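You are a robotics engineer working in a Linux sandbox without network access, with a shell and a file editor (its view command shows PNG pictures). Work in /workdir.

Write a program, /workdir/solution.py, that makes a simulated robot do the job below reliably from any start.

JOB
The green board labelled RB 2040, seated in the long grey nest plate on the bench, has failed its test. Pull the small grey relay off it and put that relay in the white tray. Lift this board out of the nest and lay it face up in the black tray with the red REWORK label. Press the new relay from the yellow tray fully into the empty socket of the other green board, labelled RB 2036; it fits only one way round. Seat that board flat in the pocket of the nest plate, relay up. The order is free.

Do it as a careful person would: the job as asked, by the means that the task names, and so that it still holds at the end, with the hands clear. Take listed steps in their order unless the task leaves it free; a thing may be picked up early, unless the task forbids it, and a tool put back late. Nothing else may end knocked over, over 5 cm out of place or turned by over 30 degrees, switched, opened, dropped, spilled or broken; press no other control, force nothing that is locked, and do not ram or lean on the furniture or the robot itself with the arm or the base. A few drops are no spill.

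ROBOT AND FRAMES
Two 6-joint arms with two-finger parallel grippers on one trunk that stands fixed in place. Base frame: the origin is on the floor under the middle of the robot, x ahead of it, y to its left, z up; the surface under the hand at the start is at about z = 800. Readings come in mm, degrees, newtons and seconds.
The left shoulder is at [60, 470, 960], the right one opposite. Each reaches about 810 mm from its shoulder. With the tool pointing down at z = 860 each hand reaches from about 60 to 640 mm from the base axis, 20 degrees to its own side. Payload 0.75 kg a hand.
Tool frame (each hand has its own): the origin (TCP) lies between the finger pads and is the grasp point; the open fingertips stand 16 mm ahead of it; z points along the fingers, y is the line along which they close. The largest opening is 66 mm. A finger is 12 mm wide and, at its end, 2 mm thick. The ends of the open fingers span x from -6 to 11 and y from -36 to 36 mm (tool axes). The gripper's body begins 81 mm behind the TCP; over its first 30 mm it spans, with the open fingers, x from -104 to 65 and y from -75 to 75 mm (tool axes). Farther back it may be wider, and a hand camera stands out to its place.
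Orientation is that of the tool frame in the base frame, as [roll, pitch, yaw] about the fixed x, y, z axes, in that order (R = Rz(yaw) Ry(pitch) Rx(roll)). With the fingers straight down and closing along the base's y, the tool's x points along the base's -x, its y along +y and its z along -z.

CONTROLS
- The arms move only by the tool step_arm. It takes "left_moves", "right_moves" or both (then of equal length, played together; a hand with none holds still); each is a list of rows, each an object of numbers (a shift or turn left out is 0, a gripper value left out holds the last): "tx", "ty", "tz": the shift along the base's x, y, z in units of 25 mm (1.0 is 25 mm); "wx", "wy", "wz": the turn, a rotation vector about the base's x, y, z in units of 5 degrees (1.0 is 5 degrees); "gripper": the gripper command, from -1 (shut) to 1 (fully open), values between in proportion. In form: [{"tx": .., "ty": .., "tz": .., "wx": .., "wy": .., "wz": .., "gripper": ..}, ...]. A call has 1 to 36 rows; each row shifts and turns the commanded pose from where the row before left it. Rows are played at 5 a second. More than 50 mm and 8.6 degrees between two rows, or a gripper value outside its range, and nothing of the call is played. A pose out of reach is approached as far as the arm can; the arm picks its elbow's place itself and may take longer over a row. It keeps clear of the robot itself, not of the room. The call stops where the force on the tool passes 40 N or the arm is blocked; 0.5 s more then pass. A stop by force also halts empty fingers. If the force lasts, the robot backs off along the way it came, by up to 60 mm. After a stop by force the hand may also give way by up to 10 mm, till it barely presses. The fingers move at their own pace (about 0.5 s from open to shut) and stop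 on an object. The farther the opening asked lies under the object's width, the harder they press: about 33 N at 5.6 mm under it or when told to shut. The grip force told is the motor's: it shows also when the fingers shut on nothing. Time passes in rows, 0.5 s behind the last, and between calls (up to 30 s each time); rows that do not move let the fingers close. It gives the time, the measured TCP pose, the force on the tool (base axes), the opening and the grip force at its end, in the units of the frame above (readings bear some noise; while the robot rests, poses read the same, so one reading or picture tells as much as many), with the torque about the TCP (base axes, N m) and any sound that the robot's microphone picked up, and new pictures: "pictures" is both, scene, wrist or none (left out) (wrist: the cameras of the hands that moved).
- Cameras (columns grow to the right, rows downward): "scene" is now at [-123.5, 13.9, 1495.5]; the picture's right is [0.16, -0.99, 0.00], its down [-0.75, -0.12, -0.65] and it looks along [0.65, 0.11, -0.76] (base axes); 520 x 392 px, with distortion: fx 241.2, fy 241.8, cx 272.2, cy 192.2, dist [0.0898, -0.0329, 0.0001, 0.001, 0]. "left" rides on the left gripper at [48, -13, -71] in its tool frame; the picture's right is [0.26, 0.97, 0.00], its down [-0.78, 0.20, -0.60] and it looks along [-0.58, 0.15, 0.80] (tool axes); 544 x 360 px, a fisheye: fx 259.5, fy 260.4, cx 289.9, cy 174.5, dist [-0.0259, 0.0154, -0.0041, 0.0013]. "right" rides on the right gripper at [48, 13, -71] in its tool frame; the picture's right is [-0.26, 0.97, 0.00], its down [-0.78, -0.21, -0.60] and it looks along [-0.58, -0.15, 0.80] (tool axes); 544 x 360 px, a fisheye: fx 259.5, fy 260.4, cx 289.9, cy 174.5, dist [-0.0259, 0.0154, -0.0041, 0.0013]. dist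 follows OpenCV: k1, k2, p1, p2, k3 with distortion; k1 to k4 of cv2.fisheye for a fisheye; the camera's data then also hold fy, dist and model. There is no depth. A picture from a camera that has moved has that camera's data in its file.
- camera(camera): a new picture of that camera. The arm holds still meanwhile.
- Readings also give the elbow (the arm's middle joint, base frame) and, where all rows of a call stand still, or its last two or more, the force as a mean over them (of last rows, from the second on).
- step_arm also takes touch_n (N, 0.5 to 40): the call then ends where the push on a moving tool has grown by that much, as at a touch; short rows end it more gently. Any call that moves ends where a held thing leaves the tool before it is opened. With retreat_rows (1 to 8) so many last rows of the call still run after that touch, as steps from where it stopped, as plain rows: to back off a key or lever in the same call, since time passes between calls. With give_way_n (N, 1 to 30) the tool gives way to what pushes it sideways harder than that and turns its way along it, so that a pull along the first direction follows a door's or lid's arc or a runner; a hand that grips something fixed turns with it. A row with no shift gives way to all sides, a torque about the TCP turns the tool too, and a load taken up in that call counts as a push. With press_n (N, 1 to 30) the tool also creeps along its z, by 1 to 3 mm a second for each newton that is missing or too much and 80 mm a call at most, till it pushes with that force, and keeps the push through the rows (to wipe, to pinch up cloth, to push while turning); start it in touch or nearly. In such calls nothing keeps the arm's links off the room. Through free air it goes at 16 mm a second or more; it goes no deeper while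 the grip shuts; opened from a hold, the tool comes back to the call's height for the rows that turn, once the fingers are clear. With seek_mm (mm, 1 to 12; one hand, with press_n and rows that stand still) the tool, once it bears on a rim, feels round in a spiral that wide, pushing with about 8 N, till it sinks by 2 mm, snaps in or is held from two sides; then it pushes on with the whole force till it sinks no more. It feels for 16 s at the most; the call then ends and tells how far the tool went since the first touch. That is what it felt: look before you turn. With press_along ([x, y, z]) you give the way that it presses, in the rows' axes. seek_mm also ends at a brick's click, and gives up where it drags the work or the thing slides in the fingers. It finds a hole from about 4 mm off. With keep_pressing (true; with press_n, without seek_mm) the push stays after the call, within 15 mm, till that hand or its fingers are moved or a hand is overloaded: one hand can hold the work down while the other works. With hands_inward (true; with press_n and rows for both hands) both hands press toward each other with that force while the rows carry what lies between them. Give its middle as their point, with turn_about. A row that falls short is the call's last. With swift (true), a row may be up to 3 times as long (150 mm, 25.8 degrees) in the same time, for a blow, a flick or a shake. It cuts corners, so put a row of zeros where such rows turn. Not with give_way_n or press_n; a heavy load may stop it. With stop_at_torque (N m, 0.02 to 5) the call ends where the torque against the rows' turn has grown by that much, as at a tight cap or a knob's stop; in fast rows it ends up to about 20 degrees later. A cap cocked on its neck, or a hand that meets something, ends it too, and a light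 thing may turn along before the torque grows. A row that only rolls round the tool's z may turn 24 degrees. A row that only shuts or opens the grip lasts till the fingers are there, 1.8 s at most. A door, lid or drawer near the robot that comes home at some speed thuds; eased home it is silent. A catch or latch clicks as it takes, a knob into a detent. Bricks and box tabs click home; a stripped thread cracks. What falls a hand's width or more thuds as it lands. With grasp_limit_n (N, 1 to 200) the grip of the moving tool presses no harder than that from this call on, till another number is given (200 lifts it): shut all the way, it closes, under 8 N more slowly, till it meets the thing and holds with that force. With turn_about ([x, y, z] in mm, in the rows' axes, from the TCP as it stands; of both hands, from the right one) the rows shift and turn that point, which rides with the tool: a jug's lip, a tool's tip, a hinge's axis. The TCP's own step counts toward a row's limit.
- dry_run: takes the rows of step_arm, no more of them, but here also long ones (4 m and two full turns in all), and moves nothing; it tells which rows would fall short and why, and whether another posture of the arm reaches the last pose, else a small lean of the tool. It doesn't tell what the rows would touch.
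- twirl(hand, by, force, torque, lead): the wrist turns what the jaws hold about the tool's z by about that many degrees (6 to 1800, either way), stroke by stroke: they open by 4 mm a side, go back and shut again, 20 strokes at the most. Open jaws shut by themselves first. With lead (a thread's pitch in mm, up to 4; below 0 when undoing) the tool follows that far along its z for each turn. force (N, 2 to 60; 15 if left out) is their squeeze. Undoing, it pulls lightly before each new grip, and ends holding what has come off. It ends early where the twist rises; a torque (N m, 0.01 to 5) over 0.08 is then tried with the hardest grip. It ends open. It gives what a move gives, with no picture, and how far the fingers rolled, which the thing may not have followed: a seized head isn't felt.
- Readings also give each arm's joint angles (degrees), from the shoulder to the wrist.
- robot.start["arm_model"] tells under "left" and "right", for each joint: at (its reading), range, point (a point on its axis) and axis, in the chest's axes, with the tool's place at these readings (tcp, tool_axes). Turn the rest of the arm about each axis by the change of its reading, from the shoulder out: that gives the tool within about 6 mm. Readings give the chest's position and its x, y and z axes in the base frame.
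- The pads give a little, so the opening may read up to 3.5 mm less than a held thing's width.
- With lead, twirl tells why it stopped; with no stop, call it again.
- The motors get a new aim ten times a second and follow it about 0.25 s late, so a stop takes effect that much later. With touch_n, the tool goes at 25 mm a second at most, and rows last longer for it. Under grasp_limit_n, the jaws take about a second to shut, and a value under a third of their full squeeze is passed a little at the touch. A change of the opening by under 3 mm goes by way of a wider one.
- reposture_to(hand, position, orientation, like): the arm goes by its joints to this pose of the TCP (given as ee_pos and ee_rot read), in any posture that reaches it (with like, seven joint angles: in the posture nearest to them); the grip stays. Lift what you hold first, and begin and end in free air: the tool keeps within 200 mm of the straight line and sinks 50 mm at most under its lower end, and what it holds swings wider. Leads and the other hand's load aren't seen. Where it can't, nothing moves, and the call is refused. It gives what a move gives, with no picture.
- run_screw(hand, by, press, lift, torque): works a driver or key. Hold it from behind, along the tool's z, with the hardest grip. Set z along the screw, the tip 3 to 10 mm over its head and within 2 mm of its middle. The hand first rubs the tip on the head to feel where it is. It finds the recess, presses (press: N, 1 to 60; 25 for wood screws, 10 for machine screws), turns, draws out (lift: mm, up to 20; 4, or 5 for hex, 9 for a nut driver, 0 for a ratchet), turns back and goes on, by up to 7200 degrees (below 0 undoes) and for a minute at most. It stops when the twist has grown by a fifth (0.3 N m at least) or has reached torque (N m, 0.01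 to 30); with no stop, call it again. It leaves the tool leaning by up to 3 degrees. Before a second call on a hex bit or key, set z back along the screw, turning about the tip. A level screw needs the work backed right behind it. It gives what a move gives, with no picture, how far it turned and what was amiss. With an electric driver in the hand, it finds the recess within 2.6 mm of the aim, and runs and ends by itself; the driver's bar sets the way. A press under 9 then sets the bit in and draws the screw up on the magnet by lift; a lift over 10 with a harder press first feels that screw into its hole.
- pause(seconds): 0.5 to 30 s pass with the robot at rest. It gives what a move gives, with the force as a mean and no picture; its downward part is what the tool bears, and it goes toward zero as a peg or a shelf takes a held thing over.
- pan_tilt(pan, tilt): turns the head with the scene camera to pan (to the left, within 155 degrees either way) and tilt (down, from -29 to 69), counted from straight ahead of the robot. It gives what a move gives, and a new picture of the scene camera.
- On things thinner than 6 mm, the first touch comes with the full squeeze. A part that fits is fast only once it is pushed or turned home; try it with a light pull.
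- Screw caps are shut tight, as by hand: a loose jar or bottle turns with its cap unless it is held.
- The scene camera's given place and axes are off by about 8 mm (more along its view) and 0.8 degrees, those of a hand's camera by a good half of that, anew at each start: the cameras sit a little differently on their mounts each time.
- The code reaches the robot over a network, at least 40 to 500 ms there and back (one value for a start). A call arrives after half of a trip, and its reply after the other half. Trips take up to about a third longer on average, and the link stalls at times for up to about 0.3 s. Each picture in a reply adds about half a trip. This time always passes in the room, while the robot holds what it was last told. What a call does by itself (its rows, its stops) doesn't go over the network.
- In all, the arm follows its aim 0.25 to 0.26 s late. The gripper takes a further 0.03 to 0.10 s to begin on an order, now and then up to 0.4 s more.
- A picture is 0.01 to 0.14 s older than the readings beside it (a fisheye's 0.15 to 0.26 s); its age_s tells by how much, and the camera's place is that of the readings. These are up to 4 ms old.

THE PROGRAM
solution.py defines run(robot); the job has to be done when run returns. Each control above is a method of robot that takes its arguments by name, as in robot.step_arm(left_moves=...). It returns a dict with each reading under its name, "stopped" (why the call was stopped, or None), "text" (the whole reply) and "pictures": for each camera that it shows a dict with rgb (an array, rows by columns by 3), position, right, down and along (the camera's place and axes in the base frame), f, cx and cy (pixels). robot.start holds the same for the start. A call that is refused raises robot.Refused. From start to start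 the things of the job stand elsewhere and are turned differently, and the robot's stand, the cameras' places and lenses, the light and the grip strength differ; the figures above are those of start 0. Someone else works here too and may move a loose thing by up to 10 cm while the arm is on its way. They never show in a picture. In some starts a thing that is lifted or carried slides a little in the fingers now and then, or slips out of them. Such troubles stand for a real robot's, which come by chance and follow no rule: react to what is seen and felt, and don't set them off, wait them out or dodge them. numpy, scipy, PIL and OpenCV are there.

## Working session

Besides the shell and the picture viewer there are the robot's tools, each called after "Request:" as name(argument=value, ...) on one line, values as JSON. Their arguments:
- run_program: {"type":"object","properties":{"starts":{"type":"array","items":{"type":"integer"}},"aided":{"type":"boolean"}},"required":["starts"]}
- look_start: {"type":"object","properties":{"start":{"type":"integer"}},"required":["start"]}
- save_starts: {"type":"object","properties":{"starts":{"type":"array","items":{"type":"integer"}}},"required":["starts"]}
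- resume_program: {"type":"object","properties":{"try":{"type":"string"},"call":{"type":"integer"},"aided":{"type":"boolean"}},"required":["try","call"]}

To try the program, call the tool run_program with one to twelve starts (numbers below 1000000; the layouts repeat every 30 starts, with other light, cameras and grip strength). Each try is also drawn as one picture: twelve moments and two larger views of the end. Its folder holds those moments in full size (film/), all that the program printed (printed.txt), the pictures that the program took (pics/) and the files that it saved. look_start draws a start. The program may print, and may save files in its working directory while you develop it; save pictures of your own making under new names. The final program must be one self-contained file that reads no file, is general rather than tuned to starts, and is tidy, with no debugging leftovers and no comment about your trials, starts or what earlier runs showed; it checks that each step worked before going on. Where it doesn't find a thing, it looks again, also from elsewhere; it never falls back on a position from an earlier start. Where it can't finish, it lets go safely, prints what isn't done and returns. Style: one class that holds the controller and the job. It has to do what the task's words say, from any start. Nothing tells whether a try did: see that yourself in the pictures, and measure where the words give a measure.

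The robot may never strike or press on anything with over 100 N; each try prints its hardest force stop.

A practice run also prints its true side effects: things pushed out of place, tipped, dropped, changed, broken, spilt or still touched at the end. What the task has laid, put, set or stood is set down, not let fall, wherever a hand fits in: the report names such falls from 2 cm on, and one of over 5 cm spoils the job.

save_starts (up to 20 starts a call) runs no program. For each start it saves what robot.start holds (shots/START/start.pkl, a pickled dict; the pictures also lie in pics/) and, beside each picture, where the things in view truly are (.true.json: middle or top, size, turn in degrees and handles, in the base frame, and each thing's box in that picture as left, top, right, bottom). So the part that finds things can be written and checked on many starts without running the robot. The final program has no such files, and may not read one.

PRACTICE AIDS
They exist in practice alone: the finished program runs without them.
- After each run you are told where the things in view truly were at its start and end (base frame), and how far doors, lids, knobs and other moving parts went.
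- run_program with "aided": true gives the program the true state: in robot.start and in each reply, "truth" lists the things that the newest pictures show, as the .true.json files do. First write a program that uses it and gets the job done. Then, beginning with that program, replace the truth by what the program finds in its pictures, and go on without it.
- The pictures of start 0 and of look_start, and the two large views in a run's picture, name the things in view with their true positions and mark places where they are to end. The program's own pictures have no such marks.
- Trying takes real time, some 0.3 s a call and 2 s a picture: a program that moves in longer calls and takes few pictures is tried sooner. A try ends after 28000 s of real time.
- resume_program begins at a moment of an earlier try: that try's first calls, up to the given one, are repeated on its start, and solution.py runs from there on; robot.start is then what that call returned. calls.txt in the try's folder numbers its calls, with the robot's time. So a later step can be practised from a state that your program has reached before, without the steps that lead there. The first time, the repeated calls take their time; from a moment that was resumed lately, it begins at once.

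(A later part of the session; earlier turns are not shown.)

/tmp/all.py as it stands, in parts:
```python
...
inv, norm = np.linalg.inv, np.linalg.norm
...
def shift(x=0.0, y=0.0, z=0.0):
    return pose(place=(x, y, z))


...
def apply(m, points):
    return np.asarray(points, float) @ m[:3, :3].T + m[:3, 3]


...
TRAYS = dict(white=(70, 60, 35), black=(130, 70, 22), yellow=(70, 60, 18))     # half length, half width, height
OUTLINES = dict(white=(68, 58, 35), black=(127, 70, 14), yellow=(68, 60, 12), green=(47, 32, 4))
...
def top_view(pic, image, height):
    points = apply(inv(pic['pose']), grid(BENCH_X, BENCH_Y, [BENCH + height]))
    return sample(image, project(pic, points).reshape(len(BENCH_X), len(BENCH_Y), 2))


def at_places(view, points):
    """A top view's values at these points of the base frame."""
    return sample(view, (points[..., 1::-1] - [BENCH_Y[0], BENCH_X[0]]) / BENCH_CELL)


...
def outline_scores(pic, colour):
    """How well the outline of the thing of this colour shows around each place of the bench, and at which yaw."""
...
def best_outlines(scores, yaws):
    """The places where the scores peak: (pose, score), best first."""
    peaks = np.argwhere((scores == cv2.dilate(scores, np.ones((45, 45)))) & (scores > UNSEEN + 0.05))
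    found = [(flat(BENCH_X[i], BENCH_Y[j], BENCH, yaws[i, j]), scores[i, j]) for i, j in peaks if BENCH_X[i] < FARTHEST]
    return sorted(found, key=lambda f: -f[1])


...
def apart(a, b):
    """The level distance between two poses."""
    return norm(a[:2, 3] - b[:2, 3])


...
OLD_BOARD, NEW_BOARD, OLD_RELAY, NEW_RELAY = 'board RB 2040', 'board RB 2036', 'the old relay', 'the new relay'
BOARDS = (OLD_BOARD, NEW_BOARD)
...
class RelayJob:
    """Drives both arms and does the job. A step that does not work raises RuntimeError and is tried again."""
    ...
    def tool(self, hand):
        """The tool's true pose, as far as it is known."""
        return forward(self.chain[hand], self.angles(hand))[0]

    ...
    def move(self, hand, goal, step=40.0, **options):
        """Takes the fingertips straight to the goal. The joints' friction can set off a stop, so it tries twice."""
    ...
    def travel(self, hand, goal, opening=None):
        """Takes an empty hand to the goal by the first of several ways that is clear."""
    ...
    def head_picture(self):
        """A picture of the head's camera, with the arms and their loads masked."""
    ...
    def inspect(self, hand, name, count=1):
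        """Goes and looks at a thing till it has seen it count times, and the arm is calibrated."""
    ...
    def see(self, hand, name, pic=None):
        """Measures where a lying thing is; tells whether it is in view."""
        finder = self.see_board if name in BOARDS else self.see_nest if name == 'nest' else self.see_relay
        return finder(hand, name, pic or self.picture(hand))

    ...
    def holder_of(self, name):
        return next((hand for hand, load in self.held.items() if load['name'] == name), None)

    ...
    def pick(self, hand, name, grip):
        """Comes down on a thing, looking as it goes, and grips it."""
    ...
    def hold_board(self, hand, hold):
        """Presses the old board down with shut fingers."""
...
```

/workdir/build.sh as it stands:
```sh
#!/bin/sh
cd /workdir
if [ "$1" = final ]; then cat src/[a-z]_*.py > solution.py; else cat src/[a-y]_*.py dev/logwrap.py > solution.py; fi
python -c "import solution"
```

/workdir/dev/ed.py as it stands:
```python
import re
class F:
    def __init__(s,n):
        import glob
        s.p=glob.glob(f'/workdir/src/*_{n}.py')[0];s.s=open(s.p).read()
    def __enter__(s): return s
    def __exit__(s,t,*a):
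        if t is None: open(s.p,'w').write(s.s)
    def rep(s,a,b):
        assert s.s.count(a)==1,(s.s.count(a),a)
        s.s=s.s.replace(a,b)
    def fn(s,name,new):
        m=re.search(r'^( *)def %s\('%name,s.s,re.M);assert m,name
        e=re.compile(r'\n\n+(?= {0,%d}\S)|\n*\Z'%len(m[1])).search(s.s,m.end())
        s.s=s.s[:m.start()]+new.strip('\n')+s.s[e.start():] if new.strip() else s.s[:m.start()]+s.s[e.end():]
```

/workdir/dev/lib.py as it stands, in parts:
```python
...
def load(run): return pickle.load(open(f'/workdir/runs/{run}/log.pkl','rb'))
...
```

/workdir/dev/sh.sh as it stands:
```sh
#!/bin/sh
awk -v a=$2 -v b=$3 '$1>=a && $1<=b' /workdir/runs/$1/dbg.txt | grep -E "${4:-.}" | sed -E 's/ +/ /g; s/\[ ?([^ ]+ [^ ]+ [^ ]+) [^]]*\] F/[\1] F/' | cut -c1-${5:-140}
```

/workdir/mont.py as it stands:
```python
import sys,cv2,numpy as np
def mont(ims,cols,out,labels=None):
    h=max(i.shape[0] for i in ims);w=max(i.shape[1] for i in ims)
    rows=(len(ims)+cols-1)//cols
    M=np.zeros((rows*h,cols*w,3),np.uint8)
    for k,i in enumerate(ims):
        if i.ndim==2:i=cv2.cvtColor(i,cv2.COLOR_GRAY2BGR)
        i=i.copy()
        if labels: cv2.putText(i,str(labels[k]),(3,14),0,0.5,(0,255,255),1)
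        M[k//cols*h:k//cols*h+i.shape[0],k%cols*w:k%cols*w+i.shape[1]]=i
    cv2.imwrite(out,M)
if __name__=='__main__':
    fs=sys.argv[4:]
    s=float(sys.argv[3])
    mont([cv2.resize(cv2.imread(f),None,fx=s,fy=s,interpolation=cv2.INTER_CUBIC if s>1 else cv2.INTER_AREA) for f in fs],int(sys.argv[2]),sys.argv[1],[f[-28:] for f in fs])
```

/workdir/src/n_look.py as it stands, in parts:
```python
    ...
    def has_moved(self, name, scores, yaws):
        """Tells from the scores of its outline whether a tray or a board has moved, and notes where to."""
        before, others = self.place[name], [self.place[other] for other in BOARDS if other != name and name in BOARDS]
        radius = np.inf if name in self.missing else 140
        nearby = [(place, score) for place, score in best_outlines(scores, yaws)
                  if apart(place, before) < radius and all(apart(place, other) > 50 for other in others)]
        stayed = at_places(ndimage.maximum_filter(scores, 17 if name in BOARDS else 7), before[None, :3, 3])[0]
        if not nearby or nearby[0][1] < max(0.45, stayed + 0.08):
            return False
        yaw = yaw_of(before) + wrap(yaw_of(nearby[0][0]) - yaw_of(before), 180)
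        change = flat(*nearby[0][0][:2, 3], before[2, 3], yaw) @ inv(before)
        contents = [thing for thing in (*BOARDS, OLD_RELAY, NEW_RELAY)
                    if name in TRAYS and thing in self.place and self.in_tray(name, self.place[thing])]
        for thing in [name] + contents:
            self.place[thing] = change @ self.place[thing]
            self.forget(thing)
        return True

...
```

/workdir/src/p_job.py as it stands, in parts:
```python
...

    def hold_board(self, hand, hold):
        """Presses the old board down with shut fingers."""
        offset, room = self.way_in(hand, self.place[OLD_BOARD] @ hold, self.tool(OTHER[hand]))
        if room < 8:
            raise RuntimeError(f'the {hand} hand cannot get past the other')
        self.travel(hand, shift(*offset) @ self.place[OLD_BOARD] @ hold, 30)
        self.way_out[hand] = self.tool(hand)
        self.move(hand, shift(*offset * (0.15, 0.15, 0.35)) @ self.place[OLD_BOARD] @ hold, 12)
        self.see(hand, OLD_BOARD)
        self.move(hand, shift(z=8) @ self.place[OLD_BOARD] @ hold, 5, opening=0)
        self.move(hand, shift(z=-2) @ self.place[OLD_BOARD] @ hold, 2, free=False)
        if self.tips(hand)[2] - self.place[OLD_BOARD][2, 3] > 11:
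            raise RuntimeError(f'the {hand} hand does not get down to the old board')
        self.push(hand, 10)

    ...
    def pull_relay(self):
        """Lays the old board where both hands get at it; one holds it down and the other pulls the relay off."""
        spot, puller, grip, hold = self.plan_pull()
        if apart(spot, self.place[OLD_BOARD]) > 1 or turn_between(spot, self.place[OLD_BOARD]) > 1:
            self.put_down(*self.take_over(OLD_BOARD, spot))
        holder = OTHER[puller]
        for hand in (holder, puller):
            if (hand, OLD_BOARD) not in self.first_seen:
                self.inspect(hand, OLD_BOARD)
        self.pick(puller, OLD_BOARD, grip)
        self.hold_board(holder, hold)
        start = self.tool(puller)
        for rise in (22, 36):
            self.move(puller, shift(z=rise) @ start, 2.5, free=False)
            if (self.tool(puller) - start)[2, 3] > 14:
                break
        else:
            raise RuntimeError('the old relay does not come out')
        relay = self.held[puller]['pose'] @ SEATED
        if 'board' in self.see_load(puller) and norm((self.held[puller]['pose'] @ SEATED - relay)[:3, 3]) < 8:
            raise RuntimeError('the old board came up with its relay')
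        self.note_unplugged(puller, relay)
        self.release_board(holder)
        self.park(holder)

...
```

```bash
cd /workdir && nproc && ls runs | wc -l && ls runs/*/log.pkl | wc -l && ls runs/*/log.pkl | cut -d/ -f2 | cut -d_ -f1 | uniq -c | tr '\n' ' ' && df -h /workdir | tail -1; ls dev | tr '\n' ' '
```

```text
2
137
124
      1 003       1 004       6 005       1 006       1 007       2 008       1 009       1 010       1 011       2 012       3 015       6 016       1 017       7 018       3 019       7 020       6 021       6 022       4 023       8 024       3 026       4 027       1 028      12 029      12 031      12 032      12 033 /dev/vda        252G  9.7G   72G  12% /
Ms.pkl Ms2.pkl ba0.py ba1.py ba2.py base.py drop.py e1.py e10r.py e2.py e3.py e34.py e4.py e5.py e5r.py e6r.py e7r.py e8r.py e9r.py ed.py fing.py fuzz.sh geo.py hset.pkl kin.pkl lay.sh layouts.py lib.py loadset.pkl logwrap.py mkset.py mounts.pkl moved.py pics.py relset.pkl replay.py resume.py set.pkl sh.sh sum.sh t59.py t92.py t95.py t_a.py t_bias.py t_bias2.py t_bload.py t_board.py t_clear.py t_dry.py t_fr.py t_fric.py t_fuzz.py t_green.py t_height.py t_height2.py t_height3.py t_height4.py t_id.py t_kin.py t_kp.py t_lay.py t_load.py t_load2.py t_nest.py t_off.py t_plan.py t_pop.py t_pop2.py t_rel0.py t_rel1.py t_rel2.py t_rel3.py t_roll.py t_roll2.py t_roll3.py t_scene.py t_seat.py t_see.py t_shape.py t_spots.py t_state.py t_step.py t_top.py t_top2.py t_txt.py t_white.py top.npy 
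```

```bash
cd /workdir/dev && cat > t_moved.py <<'EOF'
from lib import *
import lib
from multiprocessing import Pool
cv2.setNumThreads(1)
TN={'white':'weighing tray','black':'rework tray','yellow':'relay tray',OLD_BOARD:'relay board',NEW_BOARD:'empty-socket board'}
def one(run):
    L=load(run);out=[];truth={}
    class R:
        start=L[0]
        def camera(s,camera): return s.o
    r=R();j=RelayJob(r);now=L[0]
    for k,o in enumerate(L):
        for t in o.get('truth') or []: truth[t['name']]=t.get('centre',t.get('top'))
        if o['fn']=='step_arm': now=o
        if o['fn']=='camera' and 'look_over' in o['stack']:
            j.__dict__.update(pickle.loads(o['state']));j.now=now;r.o=o
            pic=j.head_picture();sc={c:outline_scores(pic,c) for c in OUTLINES}
            for name in (*TRAYS,*BOARDS):
                if j.holder_of(name) or TN[name] not in truth: continue
                c=name if name in TRAYS else 'green';scores,yaws=sc[c];before=j.place[name]
                others=[j.place[b] for b in BOARDS if b!=name and name in BOARDS]
                nearby=[(p,s) for p,s in best_outlines(scores,yaws) if apart(p,before)<140 and all(apart(p,b)>50 for b in others)]
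                stayed=at_places(ndimage.maximum_filter(scores,17 if name in BOARDS else 7),before[None,:3,3])[0]
                if not nearby: continue
                hx,hy,hz=OUTLINES[c];ring=np.array([(x,y,0) for x in np.linspace(-hx,hx,9) for y in np.linspace(-hy,hy,9) if abs(x)==hx or abs(y)==hy])
                op=top_view(pic,pic['open'],hz)
                T=np.array(truth[TN[name]][:2])
                out.append((run,k,name,nearby[0][1],stayed,1-at_places(op,apply(before,ring)).mean(),1-at_places(op,apply(nearby[0][0],ring)).mean(),norm(T-before[:2,3]),norm(T-nearby[0][0][:2,3])))
    return out
runs=[os.path.basename(os.path.dirname(p)) for p in sorted(glob.glob('/workdir/runs/03[1-3]*/log.pkl')+glob.glob('/workdir/runs/029*/log.pkl'))]
with Pool(2) as p: res=sum(p.map(one,runs,1),[])
pickle.dump(res,open('moved.pkl','wb'))
print(len(res))
for r in res:
    if r[3]>max(0.40,r[4]+0.03) or r[7]>30: print('%s %d %s best %.2f stayed %.2f hid %.2f %.2f | err before %.0f after %.0f'%r)
EOF
time python t_moved.py
```

```text
Still running in the background as job /tmp/bash_jobs.1000/10e4e404e1ec (pid 11921).
```

```bash
cd /workdir/dev && grep -nE "TROUBLE|plan_pull" ../runs/033_start93/dbg.txt | cut -c1-150; ./sh.sh 033_start93 30 75 "see|TRUE OB|move|travel|TROUBLE" 130
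```

```text
23:13 plan_pull  -> (341.9,-167.7,805.6 y90.0 t0.0) right H(18.0,4.0,9.8 y0 p-32 r0) H(41.0,22.0,0.0 y0 p42 r0) 
82:59 TROUBLE remove_old_relay the old board came up with its relay
109:79 plan_pull  -> (334.8,-177.9,804.8 y85.2 t0.0) right H(18.0,4.0,9.8 y180 p32 r0) H(41.0,22.0,0.0 y0 p42 r0) 
116:85 TROUBLE pick board RB 2040 is no longer where it was
247:174 plan_pull  -> (334.9,-177.7,804.4 y85.3 t0.0) right H(18.0,4.0,9.8 y0 p-32 r0) H(41.0,22.0,0.0 y0 p42 r0) 
254:180 TROUBLE pick board RB 2040 is no longer where it was
264:188 plan_pull  -> (335.3,-177.7,804.7 y85.3 t0.0) right H(18.0,4.0,9.8 y180 p32 r0) H(41.0,22.0,0.0 y0 p42 r0) 
271:194 TROUBLE pick board RB 2040 is no longer where it was
281:202 plan_pull  -> (335.5,-177.8,804.7 y85.4 t0.0) left H(18.0,4.0,10.3 y180 p-40 r0) H(-12.0,22.0,0.0 y-140 p25 r0) 
30 move left H(336.5,-149.0,866.9 y90 p41 r0) 15 -> [-0.5 1.1 2.9] F [-1 1 -3]
31 see left OB -> True (340.3,-166.9,791.0 y89.6 t0.3)
33 travel left H(250.0,450.0,1000.0 y0 p0 r0) -> [-2. -4.3 0.2] F [ 2 2 -2]
34 travel right H(250.0,-450.0,1000.0 y0 p0 r0) 66.00 -> [-0.1 0.3 0.8] F [ 1 -2 1]
36 travel right H(310.3,-166.9,865.0 y0 p0 r0) 66.00 -> [-3.3 -1.5 -1.9] F [-2 -5 -2]
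37 see right OB -> True (328.5,-183.2,806.7 y88.3 t0.0)
38 travel right H(325.3,-192.9,865.0 y60 p15 r-0) 66.00 -> [-1.6 -0.3 -0.8] F [2 2 1]
39 see right OB -> True (326.7,-183.2,806.2 y86.4 t0.0)
40 travel right H(355.3,-192.9,865.0 y120 p15 r0) 66.00 -> [-0.8 -1. -2.2] F [ 1 2 -2]
41 see right OB -> True (325.4,-182.9,806.3 y86.4 t0.0)
42 travel right H(322.5,-164.7,861.0 y86 p-32 r0) 28.00 -> [-0.5 -3.1 2.3] F [ 5 3 -1]
43 see right OB -> True (324.9,-182.7,805.5 y85.6 t0.0)
44 move right H(322.3,-164.4,828.2 y86 p-32 r0) 10 -> [-1.3 -1. -1.1] F [-1 -2 -1]
45 see right OB -> True (324.5,-182.3,805.6 y85.4 t0.0)
46 move right H(322.0,-164.0,815.4 y85 p-32 r0) 3 -> [-1.3 -1.4 -2.3] F [ 2 0 -2]
47 move right H(322.9,-163.0,830.0 y85 p-32 r0) 4 -> [3.3 1.8 2.3] F [ 4 3 -2]
48 move right H(322.9,-163.0,817.0 y85 p-32 r0) 3 -> [-1.4 -2.3 -3.6] F [-3 -1 -2]
49 move right H(323.2,-162.1,831.4 y85 p-32 r0) 4 -> [2.3 2.2 2.3] F [ 2 2 -1]
50 move right H(323.2,-162.1,818.4 y85 p-32 r0) 3 -> [-1.9 -2.2 -3.3] F [-2 -1 -1]
52 travel left H(305.9,-39.7,880.6 y85 p42 r0) 30 -> [-0.5 -0.5 1.2] F [-2 4 2]
53 move left H(305.9,-124.7,831.9 y85 p42 r0) 12 -> [-0.4 1.1 -1.6] F [-5 7 0]
54 see left OB -> False (324.5,-182.3,805.6 y85.4 t0.0)
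55 TRUE OB 322 -178 811 86 0
55 move left H(305.9,-139.7,813.6 y85 p42 r0) 5 -> [1.4 -0.8 0.1] F [ 9 -12 -1]
56 move left H(305.9,-139.7,803.6 y85 p42 r0) 2 -> [0. 0.4 0.6] F [0 1 1]
58 TRUE OB 326 -179 835 86 11
58 move right H(323.3,-162.8,839.1 y86 p-32 r0) 2.50 -> [4.3 -0.3 -0.9] F [10 6 -5]
59 see_load right -> (330.9,-182.7,831.0 y85.2 t11.3) H(18.1,4.0,10.7 y-3 p-42 r6) 11.80
59 TROUBLE remove_old_relay the old board came up with its relay
61 move left H(302.8,-124.1,820.7 y87 p41 r2) 5 -> [-1.3 1.2 -4.1] F [-1 2 -4]
62 TRUE OB 324 -178 835 86 10
62 move left H(305.4,-40.2,881.8 y86 p42 r-0) 15 -> [-0.9 -0.9 -2.1] F [ 1 -2 -3]
63 travel left H(250.0,450.0,1000.0 y0 p0 r0) -> [-2.7 -4.4 -1.5] F [7 1 0]
64 see_load right -> (328.2,-182.0,832.1 y85.3 t10.3) H(18.1,4.1,10.8 y-2 p-42 r4) 11.60
65 TRUE OB 322 -182 816 86 1
65 move right H(326.0,-163.6,826.4 y83 p-42 r4) 8 -> [-2.5 -2.6 -3.8] F [-4 -3 0]
66 TRUE OB 329 -176 810 86 0
66 move right H(326.0,-163.6,812.4 y83 p-42 r4) 3 -> [5. 3. 4.8] F [3 0 3]
69 move right H(331.4,-160.8,836.9 y84 p-42 r3) 5 -> [5.3 3. 3.7] F [ 4 2 -3]
70 move right H(336.7,-157.8,870.5 y84 p-42 r2) 15 -> [4. 4.6 4.9] F [ 3 4 -2]
72 travel right H(250.0,-450.0,1000.0 y0 p0 r0) -> [1.4 4.2 1.5] F [-4 -1 -3]
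74 travel right H(303.7,-178.9,865.0 y0 p0 r0) 66.00 -> [-1.7 2.1 -3.5] F [ 5 5 -1]
75 see right OB -> True (335.2,-179.9,805.7 y85.1 t0.0)
```

```bash
cd /workdir/dev && cat > e35.py <<'EOF'
from ed import *
with F('job') as f:
    f.rep('''    def hold_board(self, hand, hold):
        """Presses the old board down with shut fingers."""
''','''    def hold_board(self, hand, hold, board):
        """Presses the old board down with shut fingers. The arms err differently, so it goes by this hand's view."""
''')
    f.rep('''        self.travel(hand, shift(*offset) @ self.place[OLD_BOARD] @ hold, 30)
        self.way_out[hand] = self.tool(hand)
        self.move(hand, shift(*offset * (0.15, 0.15, 0.35)) @ self.place[OLD_BOARD] @ hold, 12)
        self.see(hand, OLD_BOARD)
''','''        self.travel(hand, shift(*offset) @ board @ hold, 30)
        self.way_out[hand], self.place[OLD_BOARD] = self.tool(hand), board
        self.move(hand, shift(*offset * (0.15, 0.15, 0.35)) @ board @ hold, 12)
        self.see(hand, OLD_BOARD)
''')
    f.rep('''        for hand in (holder, puller):
            if (hand, OLD_BOARD) not in self.first_seen:
                self.inspect(hand, OLD_BOARD)
        self.pick(puller, OLD_BOARD, grip)
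        self.hold_board(holder, hold)
''','''        self.inspect(holder, OLD_BOARD)
        board = self.place[OLD_BOARD]
        self.inspect(puller, OLD_BOARD)
        if apart(board, self.place[OLD_BOARD]) > 30:
            raise RuntimeError('the old board is no longer where it was')
        self.pick(puller, OLD_BOARD, grip)
        self.hold_board(holder, hold, board)
''')
EOF
python e35.py && cd .. && ./build.sh && awk 'length>120' src/*.py
```

```text
(no output)
```

```bash
cat /tmp/bash_jobs.1000/10e4e404e1ec/stdout | cut -c1-120 | head -70; tail -5 /tmp/bash_jobs.1000/10e4e404e1ec/stderr
```

```text
2318
029_start51 23 white best 0.45 stayed 0.40 hid 0.23 0.16 | err before 4 after 40
029_start53 23 white best 0.47 stayed 0.41 hid 0.53 0.19 | err before 9 after 68
029_start53 64 white best 0.41 stayed 0.36 hid 0.57 0.38 | err before 9 after 57
029_start54 14 white best 0.71 stayed 0.31 hid 0.00 0.00 | err before 68 after 10
031_start40 26 board RB 2040 best 0.85 stayed 0.24 hid 0.00 0.00 | err before 63 after 20
031_start46 13 white best 0.66 stayed 0.40 hid 0.00 0.00 | err before 73 after 9
033_start84 25 white best 0.47 stayed 0.41 hid 0.44 0.07 | err before 10 after 38
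033_start92 28 white best 0.55 stayed 0.46 hid 0.27 0.00 | err before 9 after 41
033_start92 41 white best 0.72 stayed 0.56 hid 0.00 0.00 | err before 41 after 8
033_start94 139 board RB 2036 best 0.80 stayed 0.31 hid 0.00 0.00 | err before 55 after 14
033_start97 64 white best 0.40 stayed 0.34 hid 0.74 0.54 | err before 16 after 45

real	13m33.742s
user	24m49.044s
sys	0m34.305s
```

```bash
cd /workdir && sed -i 's/max(0.45, stayed + 0.08)/max(0.45, stayed + 0.12)/' src/n_look.py && ./build.sh && cp -r src old/src_034
```

```text
(no output)
```

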